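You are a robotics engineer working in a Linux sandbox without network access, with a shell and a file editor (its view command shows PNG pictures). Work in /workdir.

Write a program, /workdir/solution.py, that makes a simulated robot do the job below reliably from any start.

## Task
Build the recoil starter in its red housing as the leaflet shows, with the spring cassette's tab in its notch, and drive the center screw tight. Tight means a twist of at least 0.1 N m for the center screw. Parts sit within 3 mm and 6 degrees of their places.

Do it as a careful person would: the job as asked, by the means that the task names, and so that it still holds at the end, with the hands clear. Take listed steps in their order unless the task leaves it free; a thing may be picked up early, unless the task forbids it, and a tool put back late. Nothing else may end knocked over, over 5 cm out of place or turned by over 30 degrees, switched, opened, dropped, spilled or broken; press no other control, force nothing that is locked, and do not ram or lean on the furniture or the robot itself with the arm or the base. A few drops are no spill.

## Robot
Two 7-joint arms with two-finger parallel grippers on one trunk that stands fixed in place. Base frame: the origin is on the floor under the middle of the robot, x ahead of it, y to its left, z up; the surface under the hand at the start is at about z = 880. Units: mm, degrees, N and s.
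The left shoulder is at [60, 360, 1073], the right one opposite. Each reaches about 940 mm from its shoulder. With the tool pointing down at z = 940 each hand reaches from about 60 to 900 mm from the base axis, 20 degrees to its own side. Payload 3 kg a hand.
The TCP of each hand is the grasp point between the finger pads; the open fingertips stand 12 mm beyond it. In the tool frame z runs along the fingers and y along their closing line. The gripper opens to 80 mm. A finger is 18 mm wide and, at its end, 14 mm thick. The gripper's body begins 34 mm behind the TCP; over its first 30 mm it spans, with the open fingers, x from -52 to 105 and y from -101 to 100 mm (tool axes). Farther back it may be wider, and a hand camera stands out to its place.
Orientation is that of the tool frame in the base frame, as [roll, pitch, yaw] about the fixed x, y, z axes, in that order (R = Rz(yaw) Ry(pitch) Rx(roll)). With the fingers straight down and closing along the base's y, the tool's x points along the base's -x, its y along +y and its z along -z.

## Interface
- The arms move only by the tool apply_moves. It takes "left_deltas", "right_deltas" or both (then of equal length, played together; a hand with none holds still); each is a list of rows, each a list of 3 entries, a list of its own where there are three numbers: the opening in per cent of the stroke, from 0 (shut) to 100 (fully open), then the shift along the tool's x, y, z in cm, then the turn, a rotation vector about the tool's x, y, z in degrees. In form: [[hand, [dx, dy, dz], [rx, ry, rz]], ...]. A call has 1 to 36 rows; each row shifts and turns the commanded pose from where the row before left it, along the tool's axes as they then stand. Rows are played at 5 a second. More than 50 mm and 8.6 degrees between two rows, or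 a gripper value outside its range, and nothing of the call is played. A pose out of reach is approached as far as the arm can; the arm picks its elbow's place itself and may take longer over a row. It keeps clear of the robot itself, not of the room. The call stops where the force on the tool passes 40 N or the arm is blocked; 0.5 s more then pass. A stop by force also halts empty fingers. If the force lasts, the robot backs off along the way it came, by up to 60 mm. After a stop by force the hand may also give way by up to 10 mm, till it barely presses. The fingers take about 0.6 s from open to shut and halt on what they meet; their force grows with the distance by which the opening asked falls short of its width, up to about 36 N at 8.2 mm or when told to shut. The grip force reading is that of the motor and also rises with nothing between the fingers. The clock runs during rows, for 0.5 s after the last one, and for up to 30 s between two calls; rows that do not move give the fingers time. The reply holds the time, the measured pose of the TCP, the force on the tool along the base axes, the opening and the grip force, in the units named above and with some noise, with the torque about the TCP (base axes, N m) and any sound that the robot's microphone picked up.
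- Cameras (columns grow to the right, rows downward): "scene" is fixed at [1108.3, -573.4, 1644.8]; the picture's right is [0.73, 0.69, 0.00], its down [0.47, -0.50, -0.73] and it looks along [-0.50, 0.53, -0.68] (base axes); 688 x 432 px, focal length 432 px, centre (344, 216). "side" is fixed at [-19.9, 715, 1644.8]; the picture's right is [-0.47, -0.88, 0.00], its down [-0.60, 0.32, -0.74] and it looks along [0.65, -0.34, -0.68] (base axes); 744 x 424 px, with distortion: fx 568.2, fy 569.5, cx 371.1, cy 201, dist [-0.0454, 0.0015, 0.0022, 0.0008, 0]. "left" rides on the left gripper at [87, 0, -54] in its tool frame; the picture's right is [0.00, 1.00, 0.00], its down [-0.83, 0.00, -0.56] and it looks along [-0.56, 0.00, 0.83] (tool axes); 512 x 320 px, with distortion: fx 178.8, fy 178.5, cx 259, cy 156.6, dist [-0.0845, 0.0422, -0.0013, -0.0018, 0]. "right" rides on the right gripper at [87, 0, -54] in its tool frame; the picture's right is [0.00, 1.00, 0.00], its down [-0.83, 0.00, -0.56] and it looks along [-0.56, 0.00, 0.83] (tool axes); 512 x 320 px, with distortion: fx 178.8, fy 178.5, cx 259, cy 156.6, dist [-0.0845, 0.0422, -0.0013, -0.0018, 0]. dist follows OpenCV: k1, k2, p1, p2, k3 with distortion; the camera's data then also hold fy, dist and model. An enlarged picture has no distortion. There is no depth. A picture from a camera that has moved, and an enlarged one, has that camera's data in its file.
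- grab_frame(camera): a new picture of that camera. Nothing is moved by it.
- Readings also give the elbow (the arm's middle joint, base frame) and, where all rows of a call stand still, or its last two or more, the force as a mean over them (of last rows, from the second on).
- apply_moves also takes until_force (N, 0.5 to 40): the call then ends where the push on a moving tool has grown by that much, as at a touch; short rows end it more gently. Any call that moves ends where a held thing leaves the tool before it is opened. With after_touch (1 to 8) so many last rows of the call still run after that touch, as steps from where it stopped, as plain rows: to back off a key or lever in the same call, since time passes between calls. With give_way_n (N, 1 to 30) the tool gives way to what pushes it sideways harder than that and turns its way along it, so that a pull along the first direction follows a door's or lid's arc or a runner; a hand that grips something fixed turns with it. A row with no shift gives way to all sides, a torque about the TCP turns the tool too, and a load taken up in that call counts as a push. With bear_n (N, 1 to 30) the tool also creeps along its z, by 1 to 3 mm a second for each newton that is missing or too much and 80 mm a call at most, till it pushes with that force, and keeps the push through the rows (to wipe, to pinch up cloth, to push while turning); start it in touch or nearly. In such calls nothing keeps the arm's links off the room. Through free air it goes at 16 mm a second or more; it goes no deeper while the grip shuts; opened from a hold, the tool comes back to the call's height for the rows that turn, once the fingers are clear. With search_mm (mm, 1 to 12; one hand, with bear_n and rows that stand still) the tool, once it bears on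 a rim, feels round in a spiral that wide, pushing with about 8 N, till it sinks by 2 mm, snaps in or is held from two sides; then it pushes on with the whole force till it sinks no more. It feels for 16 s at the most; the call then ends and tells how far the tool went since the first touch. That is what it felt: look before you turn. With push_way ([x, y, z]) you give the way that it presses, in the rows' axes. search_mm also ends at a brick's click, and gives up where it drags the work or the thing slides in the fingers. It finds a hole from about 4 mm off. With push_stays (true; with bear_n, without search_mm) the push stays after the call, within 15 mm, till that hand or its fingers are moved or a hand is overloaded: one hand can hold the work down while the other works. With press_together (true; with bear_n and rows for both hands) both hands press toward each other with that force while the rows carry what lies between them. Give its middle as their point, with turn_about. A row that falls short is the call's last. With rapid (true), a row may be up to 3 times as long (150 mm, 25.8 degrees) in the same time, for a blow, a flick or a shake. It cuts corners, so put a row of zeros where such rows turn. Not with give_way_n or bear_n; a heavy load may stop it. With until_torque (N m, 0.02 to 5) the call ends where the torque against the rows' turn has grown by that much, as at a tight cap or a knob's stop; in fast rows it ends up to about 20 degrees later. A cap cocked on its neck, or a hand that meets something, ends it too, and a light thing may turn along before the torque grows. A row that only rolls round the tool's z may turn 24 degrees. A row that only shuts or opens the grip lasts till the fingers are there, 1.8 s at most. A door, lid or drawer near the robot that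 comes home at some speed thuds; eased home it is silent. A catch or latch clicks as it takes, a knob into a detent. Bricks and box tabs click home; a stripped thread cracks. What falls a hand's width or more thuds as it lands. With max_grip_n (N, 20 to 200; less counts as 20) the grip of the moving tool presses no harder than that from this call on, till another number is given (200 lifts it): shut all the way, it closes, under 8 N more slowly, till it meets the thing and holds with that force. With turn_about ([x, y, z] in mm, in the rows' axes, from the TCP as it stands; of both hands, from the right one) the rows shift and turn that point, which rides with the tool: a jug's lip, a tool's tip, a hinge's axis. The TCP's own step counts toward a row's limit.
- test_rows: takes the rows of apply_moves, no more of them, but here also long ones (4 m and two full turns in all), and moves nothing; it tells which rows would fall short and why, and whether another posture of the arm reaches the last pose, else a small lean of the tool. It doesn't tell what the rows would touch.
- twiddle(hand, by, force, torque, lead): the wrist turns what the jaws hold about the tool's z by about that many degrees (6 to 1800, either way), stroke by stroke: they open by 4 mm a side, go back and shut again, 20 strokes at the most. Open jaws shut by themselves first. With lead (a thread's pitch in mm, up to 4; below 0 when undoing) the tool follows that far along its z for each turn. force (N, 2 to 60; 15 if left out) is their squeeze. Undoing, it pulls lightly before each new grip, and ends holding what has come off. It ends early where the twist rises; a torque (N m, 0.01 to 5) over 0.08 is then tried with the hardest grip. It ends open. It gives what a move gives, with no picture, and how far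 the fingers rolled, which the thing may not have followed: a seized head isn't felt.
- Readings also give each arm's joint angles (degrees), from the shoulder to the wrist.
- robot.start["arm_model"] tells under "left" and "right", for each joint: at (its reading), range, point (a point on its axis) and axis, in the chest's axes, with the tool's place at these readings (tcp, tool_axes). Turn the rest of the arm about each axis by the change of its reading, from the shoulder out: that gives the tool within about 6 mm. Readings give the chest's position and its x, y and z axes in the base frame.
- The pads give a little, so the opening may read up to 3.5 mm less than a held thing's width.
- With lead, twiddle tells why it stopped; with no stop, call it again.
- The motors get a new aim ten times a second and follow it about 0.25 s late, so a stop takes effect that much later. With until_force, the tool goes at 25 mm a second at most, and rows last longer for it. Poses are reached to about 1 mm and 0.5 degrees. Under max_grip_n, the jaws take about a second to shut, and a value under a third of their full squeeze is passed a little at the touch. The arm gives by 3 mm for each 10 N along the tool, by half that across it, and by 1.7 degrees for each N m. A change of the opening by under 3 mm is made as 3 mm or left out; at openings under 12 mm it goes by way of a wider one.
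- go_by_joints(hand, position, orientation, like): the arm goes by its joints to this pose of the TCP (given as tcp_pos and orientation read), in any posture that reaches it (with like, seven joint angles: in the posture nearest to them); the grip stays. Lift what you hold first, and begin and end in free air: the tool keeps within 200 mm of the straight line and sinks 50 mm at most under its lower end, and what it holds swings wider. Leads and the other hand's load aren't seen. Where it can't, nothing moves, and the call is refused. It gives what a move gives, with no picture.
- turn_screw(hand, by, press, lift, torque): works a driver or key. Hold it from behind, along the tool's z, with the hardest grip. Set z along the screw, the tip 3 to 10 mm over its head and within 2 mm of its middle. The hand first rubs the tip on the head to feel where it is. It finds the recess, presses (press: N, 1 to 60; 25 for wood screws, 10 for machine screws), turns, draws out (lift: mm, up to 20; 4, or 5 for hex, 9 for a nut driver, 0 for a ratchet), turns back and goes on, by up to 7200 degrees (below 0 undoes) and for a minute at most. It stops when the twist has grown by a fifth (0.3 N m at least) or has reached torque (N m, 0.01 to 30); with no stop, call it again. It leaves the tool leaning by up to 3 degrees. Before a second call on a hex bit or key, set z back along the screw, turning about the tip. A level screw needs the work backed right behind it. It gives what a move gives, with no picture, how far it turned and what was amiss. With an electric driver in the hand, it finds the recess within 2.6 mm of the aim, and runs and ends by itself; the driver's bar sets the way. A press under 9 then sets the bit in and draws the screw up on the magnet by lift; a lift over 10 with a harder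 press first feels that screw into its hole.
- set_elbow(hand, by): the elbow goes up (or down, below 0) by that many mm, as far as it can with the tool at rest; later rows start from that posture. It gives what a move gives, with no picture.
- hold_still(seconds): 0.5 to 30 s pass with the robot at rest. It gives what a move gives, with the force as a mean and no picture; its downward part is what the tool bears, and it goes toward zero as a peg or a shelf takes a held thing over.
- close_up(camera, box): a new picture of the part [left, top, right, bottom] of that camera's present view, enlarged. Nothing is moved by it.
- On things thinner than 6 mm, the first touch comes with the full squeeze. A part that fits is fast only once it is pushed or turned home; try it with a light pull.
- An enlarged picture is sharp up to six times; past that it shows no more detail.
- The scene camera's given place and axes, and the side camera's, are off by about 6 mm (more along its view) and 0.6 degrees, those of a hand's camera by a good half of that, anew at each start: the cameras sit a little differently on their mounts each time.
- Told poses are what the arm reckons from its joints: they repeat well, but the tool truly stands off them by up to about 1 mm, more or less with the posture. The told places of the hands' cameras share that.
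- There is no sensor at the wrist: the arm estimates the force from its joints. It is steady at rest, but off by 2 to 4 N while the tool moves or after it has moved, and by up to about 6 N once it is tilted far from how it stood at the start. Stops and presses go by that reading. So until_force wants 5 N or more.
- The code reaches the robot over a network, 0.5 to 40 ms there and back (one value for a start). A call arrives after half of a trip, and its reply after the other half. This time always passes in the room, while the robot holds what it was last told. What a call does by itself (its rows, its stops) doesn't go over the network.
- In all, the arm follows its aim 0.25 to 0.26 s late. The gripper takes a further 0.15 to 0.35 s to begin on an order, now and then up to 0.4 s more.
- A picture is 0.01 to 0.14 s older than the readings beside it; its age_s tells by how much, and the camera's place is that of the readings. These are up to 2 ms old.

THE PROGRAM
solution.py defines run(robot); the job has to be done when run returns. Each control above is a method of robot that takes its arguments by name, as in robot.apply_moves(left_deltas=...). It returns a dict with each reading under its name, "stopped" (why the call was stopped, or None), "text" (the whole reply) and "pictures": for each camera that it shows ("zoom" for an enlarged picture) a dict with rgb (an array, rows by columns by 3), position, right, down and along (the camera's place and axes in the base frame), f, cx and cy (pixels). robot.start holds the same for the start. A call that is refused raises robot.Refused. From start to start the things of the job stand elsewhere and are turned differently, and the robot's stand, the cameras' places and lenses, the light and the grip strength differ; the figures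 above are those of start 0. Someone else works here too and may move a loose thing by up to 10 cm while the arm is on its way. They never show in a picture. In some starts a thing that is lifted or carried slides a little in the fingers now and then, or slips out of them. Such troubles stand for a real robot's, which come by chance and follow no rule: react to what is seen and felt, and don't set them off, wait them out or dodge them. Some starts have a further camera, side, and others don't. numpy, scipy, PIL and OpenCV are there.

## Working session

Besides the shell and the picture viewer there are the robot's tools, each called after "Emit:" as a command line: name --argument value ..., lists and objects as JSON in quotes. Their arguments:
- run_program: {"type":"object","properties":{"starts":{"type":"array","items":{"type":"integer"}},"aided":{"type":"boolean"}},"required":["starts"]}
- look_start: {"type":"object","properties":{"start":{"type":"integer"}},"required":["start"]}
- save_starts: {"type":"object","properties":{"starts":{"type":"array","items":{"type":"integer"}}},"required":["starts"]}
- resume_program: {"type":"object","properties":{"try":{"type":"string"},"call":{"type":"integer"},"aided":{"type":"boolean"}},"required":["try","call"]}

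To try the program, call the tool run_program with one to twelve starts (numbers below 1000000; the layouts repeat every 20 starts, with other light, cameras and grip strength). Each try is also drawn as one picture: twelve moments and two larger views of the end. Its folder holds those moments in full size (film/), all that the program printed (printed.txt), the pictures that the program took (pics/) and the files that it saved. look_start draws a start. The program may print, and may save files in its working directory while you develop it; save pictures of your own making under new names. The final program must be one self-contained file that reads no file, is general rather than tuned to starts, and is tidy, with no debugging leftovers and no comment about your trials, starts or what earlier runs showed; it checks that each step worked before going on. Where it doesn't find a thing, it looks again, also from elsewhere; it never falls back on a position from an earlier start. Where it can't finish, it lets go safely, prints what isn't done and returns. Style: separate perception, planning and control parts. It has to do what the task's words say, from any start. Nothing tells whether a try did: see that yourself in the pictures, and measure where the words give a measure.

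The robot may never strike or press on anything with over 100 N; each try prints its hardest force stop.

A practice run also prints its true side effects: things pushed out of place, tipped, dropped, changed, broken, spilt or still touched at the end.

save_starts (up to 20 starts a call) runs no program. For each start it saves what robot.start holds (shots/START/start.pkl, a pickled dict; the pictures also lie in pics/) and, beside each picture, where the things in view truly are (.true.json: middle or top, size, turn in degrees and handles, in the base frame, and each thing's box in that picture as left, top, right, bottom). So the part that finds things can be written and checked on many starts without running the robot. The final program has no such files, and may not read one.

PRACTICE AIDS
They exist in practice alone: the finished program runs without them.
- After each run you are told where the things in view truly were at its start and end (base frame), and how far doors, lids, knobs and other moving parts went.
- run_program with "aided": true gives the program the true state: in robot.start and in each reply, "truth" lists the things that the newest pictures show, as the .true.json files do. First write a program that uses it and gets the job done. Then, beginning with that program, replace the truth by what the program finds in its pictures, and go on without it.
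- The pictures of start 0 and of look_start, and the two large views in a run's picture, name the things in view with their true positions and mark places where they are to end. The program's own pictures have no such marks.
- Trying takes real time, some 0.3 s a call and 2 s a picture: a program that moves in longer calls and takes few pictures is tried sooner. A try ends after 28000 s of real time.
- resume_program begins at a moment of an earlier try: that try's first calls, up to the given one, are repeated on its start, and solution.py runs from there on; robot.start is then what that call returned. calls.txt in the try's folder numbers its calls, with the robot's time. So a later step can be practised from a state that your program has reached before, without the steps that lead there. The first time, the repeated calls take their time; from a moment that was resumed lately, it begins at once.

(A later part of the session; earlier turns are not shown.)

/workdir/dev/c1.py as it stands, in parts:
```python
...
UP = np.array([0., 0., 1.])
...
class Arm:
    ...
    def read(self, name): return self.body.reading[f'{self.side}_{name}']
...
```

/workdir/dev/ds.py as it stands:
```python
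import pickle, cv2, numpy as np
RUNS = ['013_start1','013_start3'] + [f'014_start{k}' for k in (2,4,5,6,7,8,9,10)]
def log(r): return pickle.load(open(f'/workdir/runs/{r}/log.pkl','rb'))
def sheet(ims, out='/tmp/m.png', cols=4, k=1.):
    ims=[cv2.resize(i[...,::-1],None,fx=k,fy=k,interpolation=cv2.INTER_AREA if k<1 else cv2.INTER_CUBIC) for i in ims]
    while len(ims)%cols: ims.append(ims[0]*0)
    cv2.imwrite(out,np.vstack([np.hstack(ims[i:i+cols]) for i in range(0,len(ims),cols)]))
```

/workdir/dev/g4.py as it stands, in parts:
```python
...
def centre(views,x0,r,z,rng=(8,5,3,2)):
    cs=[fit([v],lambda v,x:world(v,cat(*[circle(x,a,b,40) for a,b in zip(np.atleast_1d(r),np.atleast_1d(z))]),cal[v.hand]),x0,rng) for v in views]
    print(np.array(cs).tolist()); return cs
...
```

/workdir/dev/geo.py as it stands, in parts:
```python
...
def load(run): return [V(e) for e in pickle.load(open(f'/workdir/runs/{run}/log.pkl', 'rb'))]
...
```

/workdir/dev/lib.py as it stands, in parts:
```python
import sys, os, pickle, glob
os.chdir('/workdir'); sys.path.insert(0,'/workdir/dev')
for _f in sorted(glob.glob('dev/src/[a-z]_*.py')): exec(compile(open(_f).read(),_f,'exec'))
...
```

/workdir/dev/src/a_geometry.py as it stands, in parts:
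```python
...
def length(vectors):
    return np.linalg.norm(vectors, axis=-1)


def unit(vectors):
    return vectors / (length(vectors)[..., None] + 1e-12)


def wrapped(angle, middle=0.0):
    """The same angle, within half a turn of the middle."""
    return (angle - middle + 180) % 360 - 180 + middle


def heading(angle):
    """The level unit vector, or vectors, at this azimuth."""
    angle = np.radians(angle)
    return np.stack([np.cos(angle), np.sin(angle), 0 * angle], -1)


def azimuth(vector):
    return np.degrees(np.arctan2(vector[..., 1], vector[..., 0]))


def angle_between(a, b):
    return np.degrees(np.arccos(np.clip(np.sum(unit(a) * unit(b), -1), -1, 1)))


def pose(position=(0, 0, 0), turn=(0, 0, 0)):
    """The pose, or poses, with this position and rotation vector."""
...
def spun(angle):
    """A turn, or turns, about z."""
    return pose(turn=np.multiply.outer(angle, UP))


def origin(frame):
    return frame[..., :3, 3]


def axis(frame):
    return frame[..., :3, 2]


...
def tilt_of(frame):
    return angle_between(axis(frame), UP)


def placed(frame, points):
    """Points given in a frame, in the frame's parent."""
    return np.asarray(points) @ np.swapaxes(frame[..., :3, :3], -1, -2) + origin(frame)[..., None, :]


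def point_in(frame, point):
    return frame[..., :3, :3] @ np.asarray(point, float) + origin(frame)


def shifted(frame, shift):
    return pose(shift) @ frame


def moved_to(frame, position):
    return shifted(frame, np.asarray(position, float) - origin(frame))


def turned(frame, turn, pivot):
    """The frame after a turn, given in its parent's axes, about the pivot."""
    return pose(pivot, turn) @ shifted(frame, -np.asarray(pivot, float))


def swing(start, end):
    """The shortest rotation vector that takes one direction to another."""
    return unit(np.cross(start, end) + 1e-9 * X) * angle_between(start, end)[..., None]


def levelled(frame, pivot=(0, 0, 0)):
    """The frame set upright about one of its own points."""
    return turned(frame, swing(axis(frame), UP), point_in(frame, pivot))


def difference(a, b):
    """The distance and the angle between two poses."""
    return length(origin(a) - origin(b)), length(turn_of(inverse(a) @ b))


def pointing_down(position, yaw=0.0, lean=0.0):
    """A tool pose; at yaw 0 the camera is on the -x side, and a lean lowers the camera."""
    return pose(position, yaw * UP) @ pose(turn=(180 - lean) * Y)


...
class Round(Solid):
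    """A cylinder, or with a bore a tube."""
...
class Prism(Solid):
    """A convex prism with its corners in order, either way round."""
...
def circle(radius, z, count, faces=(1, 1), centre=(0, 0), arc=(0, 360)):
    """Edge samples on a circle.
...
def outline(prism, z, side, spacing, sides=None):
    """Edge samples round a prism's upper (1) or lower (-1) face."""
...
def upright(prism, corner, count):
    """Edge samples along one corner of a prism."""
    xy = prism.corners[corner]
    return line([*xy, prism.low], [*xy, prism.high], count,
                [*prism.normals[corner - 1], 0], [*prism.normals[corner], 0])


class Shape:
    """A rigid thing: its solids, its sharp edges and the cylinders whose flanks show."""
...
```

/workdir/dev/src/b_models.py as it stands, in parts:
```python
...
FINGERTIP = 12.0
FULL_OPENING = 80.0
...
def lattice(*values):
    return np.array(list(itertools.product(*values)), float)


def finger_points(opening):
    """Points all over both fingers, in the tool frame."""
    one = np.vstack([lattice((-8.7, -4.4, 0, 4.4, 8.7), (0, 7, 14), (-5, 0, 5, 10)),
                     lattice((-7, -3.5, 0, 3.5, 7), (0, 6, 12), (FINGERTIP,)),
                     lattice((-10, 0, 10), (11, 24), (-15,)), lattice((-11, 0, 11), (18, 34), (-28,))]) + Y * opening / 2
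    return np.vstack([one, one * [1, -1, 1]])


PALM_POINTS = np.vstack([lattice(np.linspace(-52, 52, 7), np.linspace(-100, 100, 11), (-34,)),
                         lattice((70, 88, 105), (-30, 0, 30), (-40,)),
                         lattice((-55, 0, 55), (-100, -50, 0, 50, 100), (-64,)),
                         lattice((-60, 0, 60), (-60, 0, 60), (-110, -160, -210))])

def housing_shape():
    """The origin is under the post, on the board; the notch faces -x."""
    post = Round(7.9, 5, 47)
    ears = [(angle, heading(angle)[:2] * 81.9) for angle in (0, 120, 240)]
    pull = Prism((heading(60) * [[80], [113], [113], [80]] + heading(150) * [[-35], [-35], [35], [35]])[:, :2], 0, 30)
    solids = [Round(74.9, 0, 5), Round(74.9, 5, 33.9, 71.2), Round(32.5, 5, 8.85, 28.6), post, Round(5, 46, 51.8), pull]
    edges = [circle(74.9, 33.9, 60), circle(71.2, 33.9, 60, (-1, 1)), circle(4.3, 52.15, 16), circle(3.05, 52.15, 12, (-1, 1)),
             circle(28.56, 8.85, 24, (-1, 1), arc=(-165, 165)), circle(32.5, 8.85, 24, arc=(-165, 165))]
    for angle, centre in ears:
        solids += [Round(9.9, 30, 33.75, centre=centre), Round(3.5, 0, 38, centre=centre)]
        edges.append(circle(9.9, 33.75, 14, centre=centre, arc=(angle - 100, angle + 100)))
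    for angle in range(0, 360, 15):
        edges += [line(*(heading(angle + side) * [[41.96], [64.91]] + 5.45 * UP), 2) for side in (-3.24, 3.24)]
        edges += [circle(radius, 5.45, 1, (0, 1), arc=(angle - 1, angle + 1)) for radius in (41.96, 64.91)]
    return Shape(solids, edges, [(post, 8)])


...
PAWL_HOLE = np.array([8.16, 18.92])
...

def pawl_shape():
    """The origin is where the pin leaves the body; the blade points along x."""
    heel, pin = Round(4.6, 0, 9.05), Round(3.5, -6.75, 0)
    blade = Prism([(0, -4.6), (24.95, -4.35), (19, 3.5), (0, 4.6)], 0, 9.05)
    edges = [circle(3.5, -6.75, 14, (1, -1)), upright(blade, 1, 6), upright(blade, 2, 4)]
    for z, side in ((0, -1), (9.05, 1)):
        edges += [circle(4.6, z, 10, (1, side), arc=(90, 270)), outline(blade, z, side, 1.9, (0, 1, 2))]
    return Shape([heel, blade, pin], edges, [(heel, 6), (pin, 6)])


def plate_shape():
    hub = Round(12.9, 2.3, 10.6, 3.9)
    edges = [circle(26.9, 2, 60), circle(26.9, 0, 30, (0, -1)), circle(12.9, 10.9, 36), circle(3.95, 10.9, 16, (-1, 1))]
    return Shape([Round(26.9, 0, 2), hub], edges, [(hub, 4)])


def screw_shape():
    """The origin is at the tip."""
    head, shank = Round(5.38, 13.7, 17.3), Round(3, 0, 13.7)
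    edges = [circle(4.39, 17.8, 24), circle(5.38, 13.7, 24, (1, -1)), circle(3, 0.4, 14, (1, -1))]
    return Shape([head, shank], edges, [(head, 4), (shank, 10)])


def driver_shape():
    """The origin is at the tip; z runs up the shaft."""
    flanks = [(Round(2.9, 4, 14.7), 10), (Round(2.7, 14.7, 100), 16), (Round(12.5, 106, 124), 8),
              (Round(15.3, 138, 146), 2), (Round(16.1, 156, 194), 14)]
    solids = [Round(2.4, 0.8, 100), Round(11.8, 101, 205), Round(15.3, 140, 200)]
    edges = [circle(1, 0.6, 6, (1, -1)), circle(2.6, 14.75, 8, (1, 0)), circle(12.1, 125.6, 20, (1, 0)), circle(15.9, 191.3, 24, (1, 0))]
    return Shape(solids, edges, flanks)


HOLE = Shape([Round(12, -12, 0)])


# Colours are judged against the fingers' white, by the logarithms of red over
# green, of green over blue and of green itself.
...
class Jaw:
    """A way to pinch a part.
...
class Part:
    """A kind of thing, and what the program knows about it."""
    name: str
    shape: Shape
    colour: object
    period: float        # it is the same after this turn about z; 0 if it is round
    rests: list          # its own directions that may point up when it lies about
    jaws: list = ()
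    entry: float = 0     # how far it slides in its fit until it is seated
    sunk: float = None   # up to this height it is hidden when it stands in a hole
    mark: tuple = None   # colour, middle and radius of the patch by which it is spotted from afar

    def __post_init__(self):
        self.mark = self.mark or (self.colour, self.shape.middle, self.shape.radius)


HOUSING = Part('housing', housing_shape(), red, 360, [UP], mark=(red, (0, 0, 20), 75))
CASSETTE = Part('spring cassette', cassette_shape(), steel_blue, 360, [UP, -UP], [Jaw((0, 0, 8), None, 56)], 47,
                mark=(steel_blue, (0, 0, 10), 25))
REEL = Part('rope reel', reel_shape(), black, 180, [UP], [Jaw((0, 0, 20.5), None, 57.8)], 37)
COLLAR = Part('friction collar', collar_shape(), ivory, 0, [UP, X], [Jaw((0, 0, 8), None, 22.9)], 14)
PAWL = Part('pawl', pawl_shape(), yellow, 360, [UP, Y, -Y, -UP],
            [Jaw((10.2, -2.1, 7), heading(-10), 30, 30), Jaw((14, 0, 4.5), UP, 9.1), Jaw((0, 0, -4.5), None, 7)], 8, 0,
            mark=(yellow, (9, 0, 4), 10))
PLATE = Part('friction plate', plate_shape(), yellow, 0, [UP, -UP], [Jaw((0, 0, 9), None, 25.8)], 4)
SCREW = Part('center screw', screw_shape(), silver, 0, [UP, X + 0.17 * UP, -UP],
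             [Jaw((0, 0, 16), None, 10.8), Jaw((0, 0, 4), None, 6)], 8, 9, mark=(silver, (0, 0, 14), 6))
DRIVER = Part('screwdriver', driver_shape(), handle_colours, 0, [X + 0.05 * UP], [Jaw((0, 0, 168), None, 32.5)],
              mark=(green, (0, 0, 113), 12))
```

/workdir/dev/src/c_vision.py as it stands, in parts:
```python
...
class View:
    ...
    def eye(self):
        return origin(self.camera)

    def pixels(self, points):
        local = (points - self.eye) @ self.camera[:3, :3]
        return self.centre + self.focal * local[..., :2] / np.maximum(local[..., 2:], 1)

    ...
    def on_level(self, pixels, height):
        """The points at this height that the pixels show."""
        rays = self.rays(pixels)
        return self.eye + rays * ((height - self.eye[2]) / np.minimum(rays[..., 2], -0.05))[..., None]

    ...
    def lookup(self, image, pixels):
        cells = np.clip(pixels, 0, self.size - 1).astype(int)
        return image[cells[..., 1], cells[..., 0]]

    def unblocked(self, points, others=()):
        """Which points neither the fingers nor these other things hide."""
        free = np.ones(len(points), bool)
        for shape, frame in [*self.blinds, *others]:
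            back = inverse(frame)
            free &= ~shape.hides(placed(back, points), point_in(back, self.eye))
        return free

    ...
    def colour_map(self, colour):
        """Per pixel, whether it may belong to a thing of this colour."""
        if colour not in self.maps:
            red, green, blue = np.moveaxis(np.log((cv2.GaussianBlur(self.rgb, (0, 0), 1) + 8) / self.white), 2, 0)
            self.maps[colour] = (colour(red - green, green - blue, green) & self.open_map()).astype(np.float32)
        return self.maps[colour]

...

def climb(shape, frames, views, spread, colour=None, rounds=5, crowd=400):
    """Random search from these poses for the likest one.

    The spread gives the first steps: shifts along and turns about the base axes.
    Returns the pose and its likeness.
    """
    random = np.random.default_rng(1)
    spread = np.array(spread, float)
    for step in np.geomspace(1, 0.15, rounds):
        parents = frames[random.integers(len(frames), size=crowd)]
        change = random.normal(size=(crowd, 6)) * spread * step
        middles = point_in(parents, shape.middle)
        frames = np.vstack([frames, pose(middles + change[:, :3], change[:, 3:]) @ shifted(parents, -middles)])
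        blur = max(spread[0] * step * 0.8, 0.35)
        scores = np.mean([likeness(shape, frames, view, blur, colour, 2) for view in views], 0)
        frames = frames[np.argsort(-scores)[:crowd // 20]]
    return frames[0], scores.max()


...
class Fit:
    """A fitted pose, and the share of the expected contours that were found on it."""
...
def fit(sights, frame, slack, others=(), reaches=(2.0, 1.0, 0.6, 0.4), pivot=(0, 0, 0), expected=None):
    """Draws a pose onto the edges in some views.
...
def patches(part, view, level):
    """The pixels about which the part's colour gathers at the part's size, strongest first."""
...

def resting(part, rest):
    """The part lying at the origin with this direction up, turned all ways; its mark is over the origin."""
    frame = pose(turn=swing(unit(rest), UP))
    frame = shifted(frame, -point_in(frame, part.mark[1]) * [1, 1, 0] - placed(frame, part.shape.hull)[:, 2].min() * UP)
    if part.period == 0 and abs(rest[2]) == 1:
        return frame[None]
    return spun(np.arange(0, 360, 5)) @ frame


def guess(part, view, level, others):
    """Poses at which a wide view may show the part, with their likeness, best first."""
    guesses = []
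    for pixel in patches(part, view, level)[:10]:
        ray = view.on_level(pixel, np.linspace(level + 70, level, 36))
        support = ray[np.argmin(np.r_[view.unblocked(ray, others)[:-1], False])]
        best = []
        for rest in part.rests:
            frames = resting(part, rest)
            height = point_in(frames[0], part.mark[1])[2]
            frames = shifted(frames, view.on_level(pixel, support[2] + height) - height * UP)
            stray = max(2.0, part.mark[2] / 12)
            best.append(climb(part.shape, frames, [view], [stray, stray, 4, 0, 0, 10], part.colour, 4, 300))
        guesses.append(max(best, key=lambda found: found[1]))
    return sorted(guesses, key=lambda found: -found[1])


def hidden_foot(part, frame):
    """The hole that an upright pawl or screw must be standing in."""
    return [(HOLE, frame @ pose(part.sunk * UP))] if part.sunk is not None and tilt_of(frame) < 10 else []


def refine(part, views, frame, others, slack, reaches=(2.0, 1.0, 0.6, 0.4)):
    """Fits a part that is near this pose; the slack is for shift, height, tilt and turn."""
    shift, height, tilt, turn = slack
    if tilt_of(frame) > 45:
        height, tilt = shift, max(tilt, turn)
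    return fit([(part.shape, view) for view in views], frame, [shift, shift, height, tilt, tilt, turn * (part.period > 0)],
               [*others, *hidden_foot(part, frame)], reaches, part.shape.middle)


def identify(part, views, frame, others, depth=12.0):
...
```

```bash
cd /workdir; python3 - <<'E'
p='dev/src/b_models.py'; s=open(p).read()
def rep(a,b):
    global s
    assert s.count(a)==1,(a,s.count(a)); s=s.replace(a,b)
rep('''HOLE = Shape([Round(12, -12, 0)])


''','')
a=s.index("def pawl_shape"); b=s.index("def plate_shape")
s=s[:a]+'''def pawl_shape(with_pin):
    """The origin is where the pin leaves the body; the blade points along x."""
    heel, pin = Round(4.6, 0, 9.05), Round(3.5, -6.75, 0)
    blade = Prism([(0, -4.6), (24.95, -4.35), (19, 3.5), (0, 4.6)], 0, 9.05)
    edges = [upright(blade, 1, 6), upright(blade, 2, 4)]
    for z, side in ((0, -1), (9.05, 1)):
        edges += [circle(4.6, z, 10, (1, side), arc=(90, 270)), outline(blade, z, side, 1.9, (0, 1, 2))]
    if with_pin:
        return Shape([heel, blade, pin], edges + [circle(3.5, -6.75, 14, (1, -1))], [(heel, 6), (pin, 6)])
    return Shape([heel, blade], edges, [(heel, 6)])


'''+s[b:]
a=s.index("def screw_shape"); b=s.index("def driver_shape")
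s=s[:a]+'''def screw_shape(with_shank):
    """The origin is at the tip."""
    head, shank = Round(5.38, 13.7, 17.3), Round(3, 0, 13.7)
    edges = [circle(4.39, 17.8, 24), circle(5.38, 13.7, 24, (1, -1))]
    if with_shank:
        return Shape([head, shank], edges + [circle(3, 0.4, 14, (1, -1))], [(head, 4), (shank, 10)])
    return Shape([head], edges, [(head, 4)])


'''+s[b:]
rep("    sunk: float = None   # up to this height it is hidden when it stands in a hole\n","    standing: Shape = None  # what shows of it when it stands upright, if that needs a hole\n")
rep('''self.shape.middle, self.shape.radius)
''','''self.shape.middle, self.shape.radius)

    def at_rest(self, frame):
        """What shows of the part when it rests in this pose."""
        return self.standing if self.standing and tilt_of(frame) < 10 else self.shape
''')
rep("360, [UP, -UP], [Jaw((0, 0, 8), None, 56)]","360, [UP], [Jaw((0, 0, 8), None, 56)]")
rep("pawl_shape(), yellow","pawl_shape(True), yellow"); rep("None, 7)], 8, 0,","None, 7)], 8,\n            pawl_shape(False),"); rep("            pawl_shape(False),\n            mark=(yellow","            pawl_shape(False), mark=(yellow")
rep("screw_shape(), silver","screw_shape(True), silver"); rep("8, 9, mark=(silver, (0, 0, 14), 6))","8, screw_shape(False), mark=(silver, (0, 0, 15), 6))")
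rep('''    pull = Prism((heading(60) * [[80], [113], [113], [80]] + heading(150) * [[-35], [-35], [35], [35]])[:, :2], 0, 30)
''','''    pull = Prism((heading(60) * [[98], [113], [113], [98]] + heading(150) * [[-35], [-35], [35], [35]])[:, :2], 5, 32)
''')
rep("def housing_shape","PULL_HANDLE = heading(60) * 105 + heading(150) * np.linspace(-25, 25, 9)[:, None] + 20 * UP\n\n\ndef housing_shape")
open(p,'w').write(s)

p='dev/src/c_vision.py'; s=open(p).read()
s=s[:s.index("def resting(")]+'''def resting(part, rest):
    """The part's shape and its poses, turned all ways, with this direction up and its mark over the origin."""
    frame = pose(turn=swing(unit(rest), UP))
    shape = part.at_rest(frame)
    frame = shifted(frame, -point_in(frame, part.mark[1]) * [1, 1, 0] - placed(frame, shape.hull)[:, 2].min() * UP)
    return shape, frame[None] if part.period == 0 and abs(rest[2]) == 1 else spun(np.arange(0, 360, 5)) @ frame


def unlikeliness(frame):
    """A thing is taken to be upside down only on clear evidence."""
    return 0.25 if tilt_of(frame) > 135 else 0.0


def clashes(part, frame, others):
    """Whether the part in this pose would be inside one of the other things."""
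    core = placed(frame, part.at_rest(frame).core)
    return any(np.mean(shape.depth(placed(inverse(place), core)) > 0) > 0.3 for shape, place in others)


def guess(part, view, level, others):
    """Poses at which a wide view may show the part, each with its likeness, best first."""
    guesses = []
    stray = max(2.0, part.mark[2] / 5)
    for pixel in patches(part, view, level)[:10]:
        ray = view.on_level(pixel, np.linspace(level + 70, level, 36))
        beneath = ray[np.argmin(np.r_[view.unblocked(ray, others)[:-1], False])]
        found = []
        for rest in part.rests:
            shape, frames = resting(part, rest)
            height = point_in(frames[0], part.mark[1])[2]
            frames = shifted(frames, view.on_level(pixel, beneath[2] + height) - height * UP)
            frame, score = climb(shape, frames, [view], [stray, stray, 5, 0, 0, 10], part.colour)
            found.append((frame, score - unlikeliness(frame)))
        guesses.append(max(found, key=lambda pair: pair[1]))
    return sorted((pair for pair in guesses if not clashes(part, pair[0], others)), key=lambda pair: -pair[1])


def refine(shape, views, frame, others, slack, expected=None):
    """Fits a shape that is near this pose; the slack is for shift, height, tilt and spin."""
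    shift, height, tilt, spin = slack
    return fit([(shape, view) for view in views], frame, [shift, shift, height, tilt, tilt, spin], others,
               (1.5, 1.0, 0.6, 0.4), shape.middle, expected)


def track(shape, views, frame, others, slack):
    """Follows a shape that is expected at this pose but may have moved by a few times the slack."""
    shift, height, tilt, spin = slack
    near = refine(shape, views, frame, others, slack)
    start, _ = climb(shape, frame[None], views, np.array([shift, shift, height, tilt, tilt, spin]) * 1.5)
    if spin == 0:
        start = moved_to(turned(frame, swing(axis(frame), axis(start)), origin(frame)), origin(start))
    far = refine(shape, views, start, others, slack, start)
    return far if far.support > near.support + 0.04 else near


def identify(part, views, frame, others):
    """The pose of a part that lies about there, however it lies, from enlarged views."""
    mark = point_in(frame, part.mark[1])
    marks = mark + unit(mark - views[0].eye) * np.linspace(-20, 20, 9)[:, None]
    stray = max(2.5, part.mark[2] / 8)
    results = []
    for rest in part.rests:
        shape, frames = resting(part, rest)
        frames = np.vstack([shifted(frames, point - point_in(frames[0], part.mark[1])) for point in marks])
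        for tilt in (0, 12):
            start, score = climb(shape, frames, views, [stray, stray, stray, tilt, tilt, 10], part.colour, 7, 600)
            found = refine(part.at_rest(start), views, start, others, (3, 3, tilt + 0.2, 5 * (part.period > 0 or rest[2] < 1)))
            if not clashes(part, found.pose, others):
                results.append((found.support + score - unlikeliness(start) - tilt / 120, found))
    return max(results, key=lambda result: result[0])[1] if results else Fit(frame, 0.0)


def oriented_housing(views, frame):
    """Of the housing's three like-looking poses, the one with its black pull handle in place."""
    frames = frame @ spun([0, 120, 240])
    dark = sum(view.lookup(view.colour_map(black), view.pixels(placed(frames, PULL_HANDLE))).mean(1) for view in views)
    return frames[np.argmax(dark)]
'''
rep("    for step in np.geomspace(1, 0.15, rounds):","    for step in np.geomspace(1, min(0.15, 0.5 / spread[0]), rounds):")
rep("rounds=5, crowd=400","rounds=6, crowd=400")
open(p,'w').write(s)
E
cat > dev/src/d_plan.py <<'E'


# ---------------------------------------------------------------------------
# Planning: what is where, and which poses the hands take
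# ---------------------------------------------------------------------------

TABLE_HEIGHT = 880.0
LOOKOUT_HEIGHT = 170.0   # of the TCP over the board, for searching
CLEAR_HEIGHT = 80.0      # over the board, an empty hand passes all of the kit
APPROACH = 28.0          # from this far off a grasp gets its last look
SPARE = 12.0             # the open fingers are this much wider than what they take
LEANS = [*range(-180, -30, 10), *range(-30, 30, 5), *range(30, 180, 10)]
PAD_SPOTS = lattice((0, -3, 3, -6, 6), (2.5, 4, 5.5, 8))  # off the pad's middle line, and back from its tip


@dataclass(eq=False)
class Item:
    """One thing on the bench: its seat on another thing, and where it was last seen."""
    part: Part
    base: 'Item' = None
    seat: np.ndarray = None
    pose: np.ndarray = None
    seated: bool = False
    refused: list = field(default_factory=list)  # tool poses from which it could not be taken

    @property
    def middle(self):
        return point_in(self.pose, self.part.shape.middle)

    def goal(self, like):
        """Its seated pose; of equivalent ones, the one nearest to the given pose."""
        goal = self.base.pose @ self.seat
        spin = azimuth((inverse(goal) @ levelled(like))[:3, 0])
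        period = self.part.period
        return goal @ spun(round(spin / period) * period if period else spin)


class Bench:
    """The things of the job, in the leaflet's order."""

    def __init__(self):
        self.housing = Item(HOUSING, seated=True)
        self.cassette = Item(CASSETTE, self.housing, pose(5 * UP))
        self.reel = Item(REEL, self.housing, pose(15 * UP))
        self.collar = Item(COLLAR, self.housing, pose(38 * UP))
        self.pawls = [Item(PAWL, self.reel, spun(spin) @ pose([*-PAWL_HOLE, 22.75])) for spin in (0, 180)]
        self.plate = Item(PLATE, self.housing, pose(48 * UP))
        self.screw = Item(SCREW, self.plate, pose(3 * UP))
        self.driver = Item(DRIVER)
        self.steps = [self.cassette, self.reel, self.collar, *self.pawls, self.plate, self.screw]
        self.items = [self.housing, *self.steps, self.driver]

    @property
    def level(self):
        """The height of the board."""
        return TABLE_HEIGHT if self.housing.pose is None else origin(self.housing.pose)[2]

    @property
    def top(self):
        """The height of what is built so far."""
        return max(origin(item.pose)[2] + item.part.shape.hull[:, 2].max() for item in self.items if item.seated)

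    def besides(self, *left_out):
        """The shapes and poses of the known things, but for these."""
        return [(item.part.shape, item.pose) for item in self.items if item.pose is not None and item not in left_out]

    def update_assembly(self, item, frame):
        """Takes a new pose of one seated thing; the others shift with it."""
        shift = origin(frame) - origin(item.pose)
        for other in self.items:
            if other.seated:
                other.pose = shifted(other.pose, shift)
        item.pose = frame


class Reach:
    """What one arm can reach, from the robot's own model of it."""

    def __init__(self, start, side):
        model = start['arm_model'][side]
        joints, pointing = np.array(model['point']), np.array(model['tool_axes'])[2]
        wrist = joints[4] - model['tcp']
        self.shoulder = np.array(start['chest position']) + joints[0] @ np.array(start['chest axes'])
        self.side = np.sign(joints[0][1])
        self.span = length(joints[3] - joints[0]) + length(joints[4] - joints[3])
        self.wrist_back, self.wrist_aside = abs(wrist @ pointing), length(np.cross(wrist, pointing))
        self.sense = np.sign(np.dot(model['axis'][6], pointing))
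        self.limits = model['range'][6]

    def _flange(self, position, pointing):
        """From the shoulder to the back of the hand, and its direction across the hand."""
        arm = position - self.wrist_back * pointing - self.shoulder
        return arm, unit(arm - np.sum(arm * pointing, -1, keepdims=True) * pointing)

    def margin(self, tools):
        """How much farther the arm could stretch."""
        arm, outward = self._flange(origin(tools), axis(tools))
        return self.span - length(arm - self.wrist_aside * outward)

    def twist(self, tools):
        """About what the last joint reads."""
        outward = self._flange(origin(tools), axis(tools))[1]
        across = np.einsum('...i,...ij->...j', outward, tools[..., :3, :3]) * [-1, 1, 0]
        return wrapped(self.sense * azimuth(across), np.mean(self.limits))

    def tool(self, position, pointing, twist):
        outward = self._flange(position, pointing)[1]
        x = -heading(self.sense * twist)[:2] @ [outward, np.cross(pointing, outward)]
        frame = pose(position)
        frame[:3, :3] = np.column_stack([x, np.cross(pointing, x), pointing])
        return frame

    def strain(self, tools, rise=0.0):
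        """A cost of holding the tool so and of rising from there; infinite out of reach."""
        margin = np.minimum(self.margin(tools), self.margin(shifted(tools, rise * UP)))
        twist = self.twist(tools)
        cost = (np.maximum(14 - margin, 0) / 8) ** 2 + (twist / 130) ** 2
        return np.where((margin > 2) & (twist > self.limits[0] + 2) & (twist < self.limits[1] - 2), cost, np.inf)

    def within(self, tool):
        """The tool pose, drawn toward the shoulder until it is in reach."""
        while self.margin(tool) < 3:
            tool = shifted(tool, unit(self.shoulder - origin(tool)) * [2, 2, 0])
        return tool

    def viewpoint(self, point, height, aside=0.0):
        """A tool pose at this height from which the camera sees the point clear of the fingers."""
        yaw = azimuth(point - self.shoulder)
        position = np.array([*point[:2], height]) + heading(yaw + 90) * aside
        return self.within(pointing_down(position, yaw - aside / 3))

    def route(self, start, end, floor, load=np.zeros((0, 3))):
        """Poses from start to end on which the hand and its load stay above the floor and the wrist unwinds."""
        points = np.vstack([finger_points(FULL_OPENING), PALM_POINTS, load])
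        twists = self.twist(start), self.twist(end)
        count = int(max(difference(start, end)[0] / 60, abs(twists[1] - twists[0]) / 24, angle_between(axis(start), axis(end)) / 12)) + 1
        route = []
        for share in np.linspace(0, 1, count + 1):
            position, pointing, twist = ((1 - share) * a + share * b for a, b in
                                         ((origin(start), origin(end)), (axis(start), axis(end)), twists))
            tool = self.tool(position, unit(pointing), twist)
            route.append(self.within(shifted(tool, max(0, floor - placed(tool, points)[:, 2].min()) * UP)))
        return route + [end]


def clearance(tools, points, things, floor):
    """For each tool pose, how far its points stay from the things and from the floor; 10 at most."""
    world = placed(tools, points)
    gaps = np.minimum(world[..., 2] - floor, 10)
    for shape, frame in things:
        near = length(world - point_in(frame, shape.middle)) < shape.radius + 10
        gaps[near] = np.minimum(gaps[near], -shape.depth(placed(inverse(frame), world[near])))
    return gaps.min(-1, initial=10)


class Grasps:
    """All grasps by one jaw of a part: tool poses in the part's frame, by closing direction and kind."""

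    def __init__(self, part, jaw):
        self.width = jaw.width
        closings = heading(np.arange(0, 360, 15)) if jaw.direction is None else np.outer((1, -1), jaw.direction)
        pointing = X if abs(closings[0, 2]) > 0.9 else -UP
        square = pose(np.tile(jaw.point, (len(closings), 1)))
        square[:, :3, :3] = np.stack(np.broadcast_arrays(np.cross(closings, pointing), closings, pointing), -1)
        kinds = np.array([(lean, *spot) for lean in LEANS if abs(lean) <= jaw.lean for spot in PAD_SPOTS])
        lean, offset, depth = kinds.T
        self.tools = square[:, None] @ pose(turn=np.outer(lean, Y)) @ pose(np.outer(offset, X) + np.outer(depth - FINGERTIP, UP))
        self.costs = np.tile(((8 - depth) / 3.5) ** 2 + (offset / 3.5) ** 2, (len(closings), 1))
        self.itself = [(part.shape, np.eye(4))]

    def cost_at(self, reach, frame, things, floor, spare, rise, steepest):
        """A cost for each grasp with the part in this pose; infinite where it cannot be done."""
        tools = frame @ self.tools
        tilts = angle_between(axis(tools), -UP)
        costs = np.where(tilts <= steepest, self.costs + (tilts / 12) ** 2 + reach.strain(tools, rise), np.inf)
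        open_ = np.isfinite(costs)
        tools = tools[open_]
        palm = np.minimum(clearance(tools, PALM_POINTS, things, floor), clearance(self.tools[open_], PALM_POINTS, self.itself, -np.inf))
        fingers = np.minimum(clearance(tools, finger_points(self.width + spare), things, floor),
                             clearance(self.tools[open_], finger_points(self.width + 6), self.itself, -np.inf))
        fingers = np.minimum(fingers, clearance(tools, finger_points(self.width), things, floor))
        overhang = placed(tools, PALM_POINTS)[..., 0].max(-1, initial=-np.inf) - origin(tools)[:, 0]
        crowding = (np.maximum(3 - fingers, 0) / 1.4) ** 2 + ((10 - palm) / 4) ** 2 + (np.maximum(overhang - 60, 0) / 50) ** 2
        costs[open_] += np.where((fingers > 0.2) & (palm > 4), crowding, np.inf)
        return costs


@dataclass
class Transfer:
    """How a part gets from where it is to a goal: by which arm, held how, and let go in which pose."""
    side: str
    grasp: np.ndarray
    width: float
    goal: np.ndarray
    cost: float


class Planner:
    def __init__(self, start, bench):
        self.bench = bench
        self.reach = {side: Reach(start, side) for side in ('left', 'right')}

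    def nearer_arm(self, point):
        return min(self.reach, key=lambda side: length(point - self.reach[side].shoulder))

    def parking(self, side):
        reach = self.reach[side]
        return pointing_down([reach.shoulder[0] + 470, reach.shoulder[1] - reach.side * 50, self.bench.level + 200])

    def lookouts(self, centre):
        """Places over which to search, from the centre outward, as far as an arm gets."""
        spots = np.array([*centre[:2], self.bench.level]) + lattice((0, -150, -300), (0, -190, 190, -380, 380, -570, 570), (0,))
        spots = [spot for spot in spots if spot[0] > 350 and abs(spot[1]) < 460]
        return sorted(spots, key=lambda spot: length((spot - centre)[:2]))

    def floor_under(self, item, frame):
        return min(self.bench.level, placed(frame, item.part.at_rest(frame).hull)[:, 2].min())

    def taking(self, item, grasps, side):
        """The costs of taking the item from where it lies."""
        things = self.bench.besides(item)
        if item.part.at_rest(item.pose) is item.part.standing and not item.seated:
            things.append((HOLDER, moved_to(item.pose, origin(item.pose) + item.part.foot * UP)))
        costs = grasps.cost_at(self.reach[side], item.pose, things, self.floor_under(item, item.pose), SPARE, APPROACH + 25, 48)
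        for tool in item.refused:
            distance, angle = difference(tool, (item.pose @ grasps.tools).reshape(-1, 4, 4))
            costs += 6 * np.exp(-(distance / 4) ** 2 - (angle / 25) ** 2).reshape(costs.shape)
        return costs

    def leaving(self, item, grasps, side, goal, steepest):
        """The costs of leaving the item at the goal; a round part may be spun, and the spins are given too."""
        rise = max(self.bench.top + 8 - placed(goal, item.part.shape.hull)[:, 2].min(), 15)
        costs = grasps.cost_at(self.reach[side], goal, self.bench.besides(item), self.bench.level, 5, rise, steepest)
        spins = np.zeros(costs.shape)
        if item.part.period == 0:
            spins = (costs.argmin(0) - np.arange(len(costs))[:, None]) * 360 / len(costs)
            costs = np.broadcast_to(costs.min(0), costs.shape)
        return costs, spins

    def transfer(self, item, goal, steepest=30):
        """The best way for one hand to bring the item to the goal, if there is one."""
        options = []
        for jaw, side in itertools.product(item.part.jaws, self.reach):
            grasps = Grasps(item.part, jaw)
            costs = self.taking(item, grasps, side)
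            if np.isfinite(costs).any():
                leaving, spins = self.leaving(item, grasps, side, goal, steepest)
                costs = costs + leaving
                best = np.unravel_index(costs.argmin(), costs.shape)
                options.append(Transfer(side, grasps.tools[best], jaw.width, goal @ spun(spins[best]), costs[best]))
        return min((option for option in options if np.isfinite(option.cost)), key=lambda option: option.cost, default=None)
E
python3 - <<'E'
import os; os.chdir('/workdir')
p='dev/src/b_models.py'; s=open(p).read()
def rep(a,b):
    global s
    assert s.count(a)==1,(a,s.count(a)); s=s.replace(a,b)
rep("# Colours are judged","HOLDER = Shape([Round(35, -13, 0)])  # stands for whatever a pawl or the screw is stuck in\n\n\n# Colours are judged")
rep("    mark: tuple = None ","    foot: float = 0      # the height on it of that hole's rim\n    mark: tuple = None ")
rep("screw_shape(False), mark","screw_shape(False), 9, mark")
open(p,'w').write(s)
E
cat > /tmp/t.py <<'E'
exec(open('/workdir/dev/lib.py').read()); import time
st=pickle.load(open('shots/3/start.pkl','rb')); b=Bench(); P=Planner(st,b)
for it,T in zip(b.items,[pose([768,-20,889]),pose([788,270.8,889],55*UP),pose([768,162,889],20*UP),pose([838,-210,889]),pose([761.5,-172,902]),pose([761.5,-220,902]),pose([840,-300,889]),pose([768,-270,893]),pose([693,-348,896],-87*X)]): it.pose=T
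def show(T,side):
    r=P.reach[side]; return '%s z%s yaw %.0f tilt %.0f m %.0f tw %.0f'%(origin(T).round(1),axis(T).round(2),azimuth(-T[:3,0]),angle_between(axis(T),-UP),r.margin(T),r.twist(T))
def go(it):
    t=time.time(); p=P.transfer(it,it.goal(it.pose)); print(it.part.name,p and (p.side,round(p.cost,1)),round(time.time()-t,1))
    if p: print('   ',show(it.pose@p.grasp,p.side)); print('   ',show(p.goal@p.grasp,p.side))
    return p
for it in b.steps:
    if it is b.collar:
        for q in([856,-146,889],[870,-120,889],[800,-130,889]): it.pose=pose(q); go(it)
        it.pose=pose([838,-210,889])
    p=go(it); it.pose=p.goal; it.seated=True
E
OMP_NUM_THREADS=1 python3 /tmp/t.py
```

```text
spring cassette ('left', np.float64(9.9)) 1.2
    [787.2 270.5 906.5] z[ 0.08  0.04 -1.  ] yaw 25 tilt 5 m 89 tw 33
    [767.3 -19.6 911.5] z[ 0.08 -0.04 -1.  ] yaw -30 tilt 5 m 21 tw -2
rope reel ('left', np.float64(3.2)) 2.1
    [767.3 161.9 917.5] z[ 0.09  0.01 -1.  ] yaw 5 tilt 5 m 88 tw 21
    [767.3 -19.8 932.5] z[ 0.08 -0.02 -1.  ] yaw -15 tilt 5 m 19 tw 13
friction collar ('right', np.float64(4.9)) 1.1
    [ 854.6 -146.   904.9] z[ 0.17 -0.   -0.98] yaw -0 tilt 10 m 18 tw 16
    [766.6 -20.  942.9] z[ 0.17 -0.   -0.98] yaw -0 tilt 10 m 52 tw 27
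friction collar ('right', np.float64(8.0)) 1.1
    [ 868.2 -121.   904.7] z[ 0.22  0.13 -0.97] yaw 30 tilt 15 m 14 tw -15
    [766.  -20.5 942.7] z[ 0.25  0.07 -0.97] yaw 15 tilt 15 m 72 tw 12
friction collar ('right', np.float64(1.9)) 1.6
    [ 800.  -130.   903.5] z[ 0.  0. -1.] yaw -30 tilt 0 m 32 tw 47
    [768.  -20.  941.5] z[ 0.  0. -1.] yaw -0 tilt 0 m 18 tw 26
friction collar ('right', np.float64(1.6)) 1.3
    [ 838.  -210.   903.5] z[ 0.  0. -1.] yaw -0 tilt 0 m 14 tw 11
    [768.  -20.  941.5] z[ 0.  0. -1.] yaw -0 tilt 0 m 18 tw 26
pawl ('right', np.float64(5.6)) 1.2
    [ 771.7 -174.1  915.5] z[ 0.  0. -1.] yaw 80 tilt 0 m 70 tw -65
    [770.  -41.  940.2] z[ 0.  0. -1.] yaw 80 tilt 0 m 25 tw -56
pawl ('right', np.float64(6.7)) 1.2
    [ 771.7 -222.1  915.5] z[ 0.  0. -1.] yaw -100 tilt 0 m 81 tw 111
    [766.    1.  940.2] z[ 0.  0. -1.] yaw 80 tilt 0 m 11 tw -53
friction plate ('right', np.float64(2.7)) 1.5
    [ 840. -300.  906.] z[ 0.  0. -1.] yaw -0 tilt 0 m 24 tw 4
    [768. -20. 954.] z[ 0.  0. -1.] yaw -0 tilt 0 m 16 tw 26
center screw ('right', np.float64(2.2)) 2.9
    [ 768.  -270.   915.5] z[ 0.  0. -1.] yaw -0 tilt 0 m 92 tw 7
    [768.  -20.  962.5] z[ 0.  0. -1.] yaw -0 tilt 0 m 15 tw 26
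```

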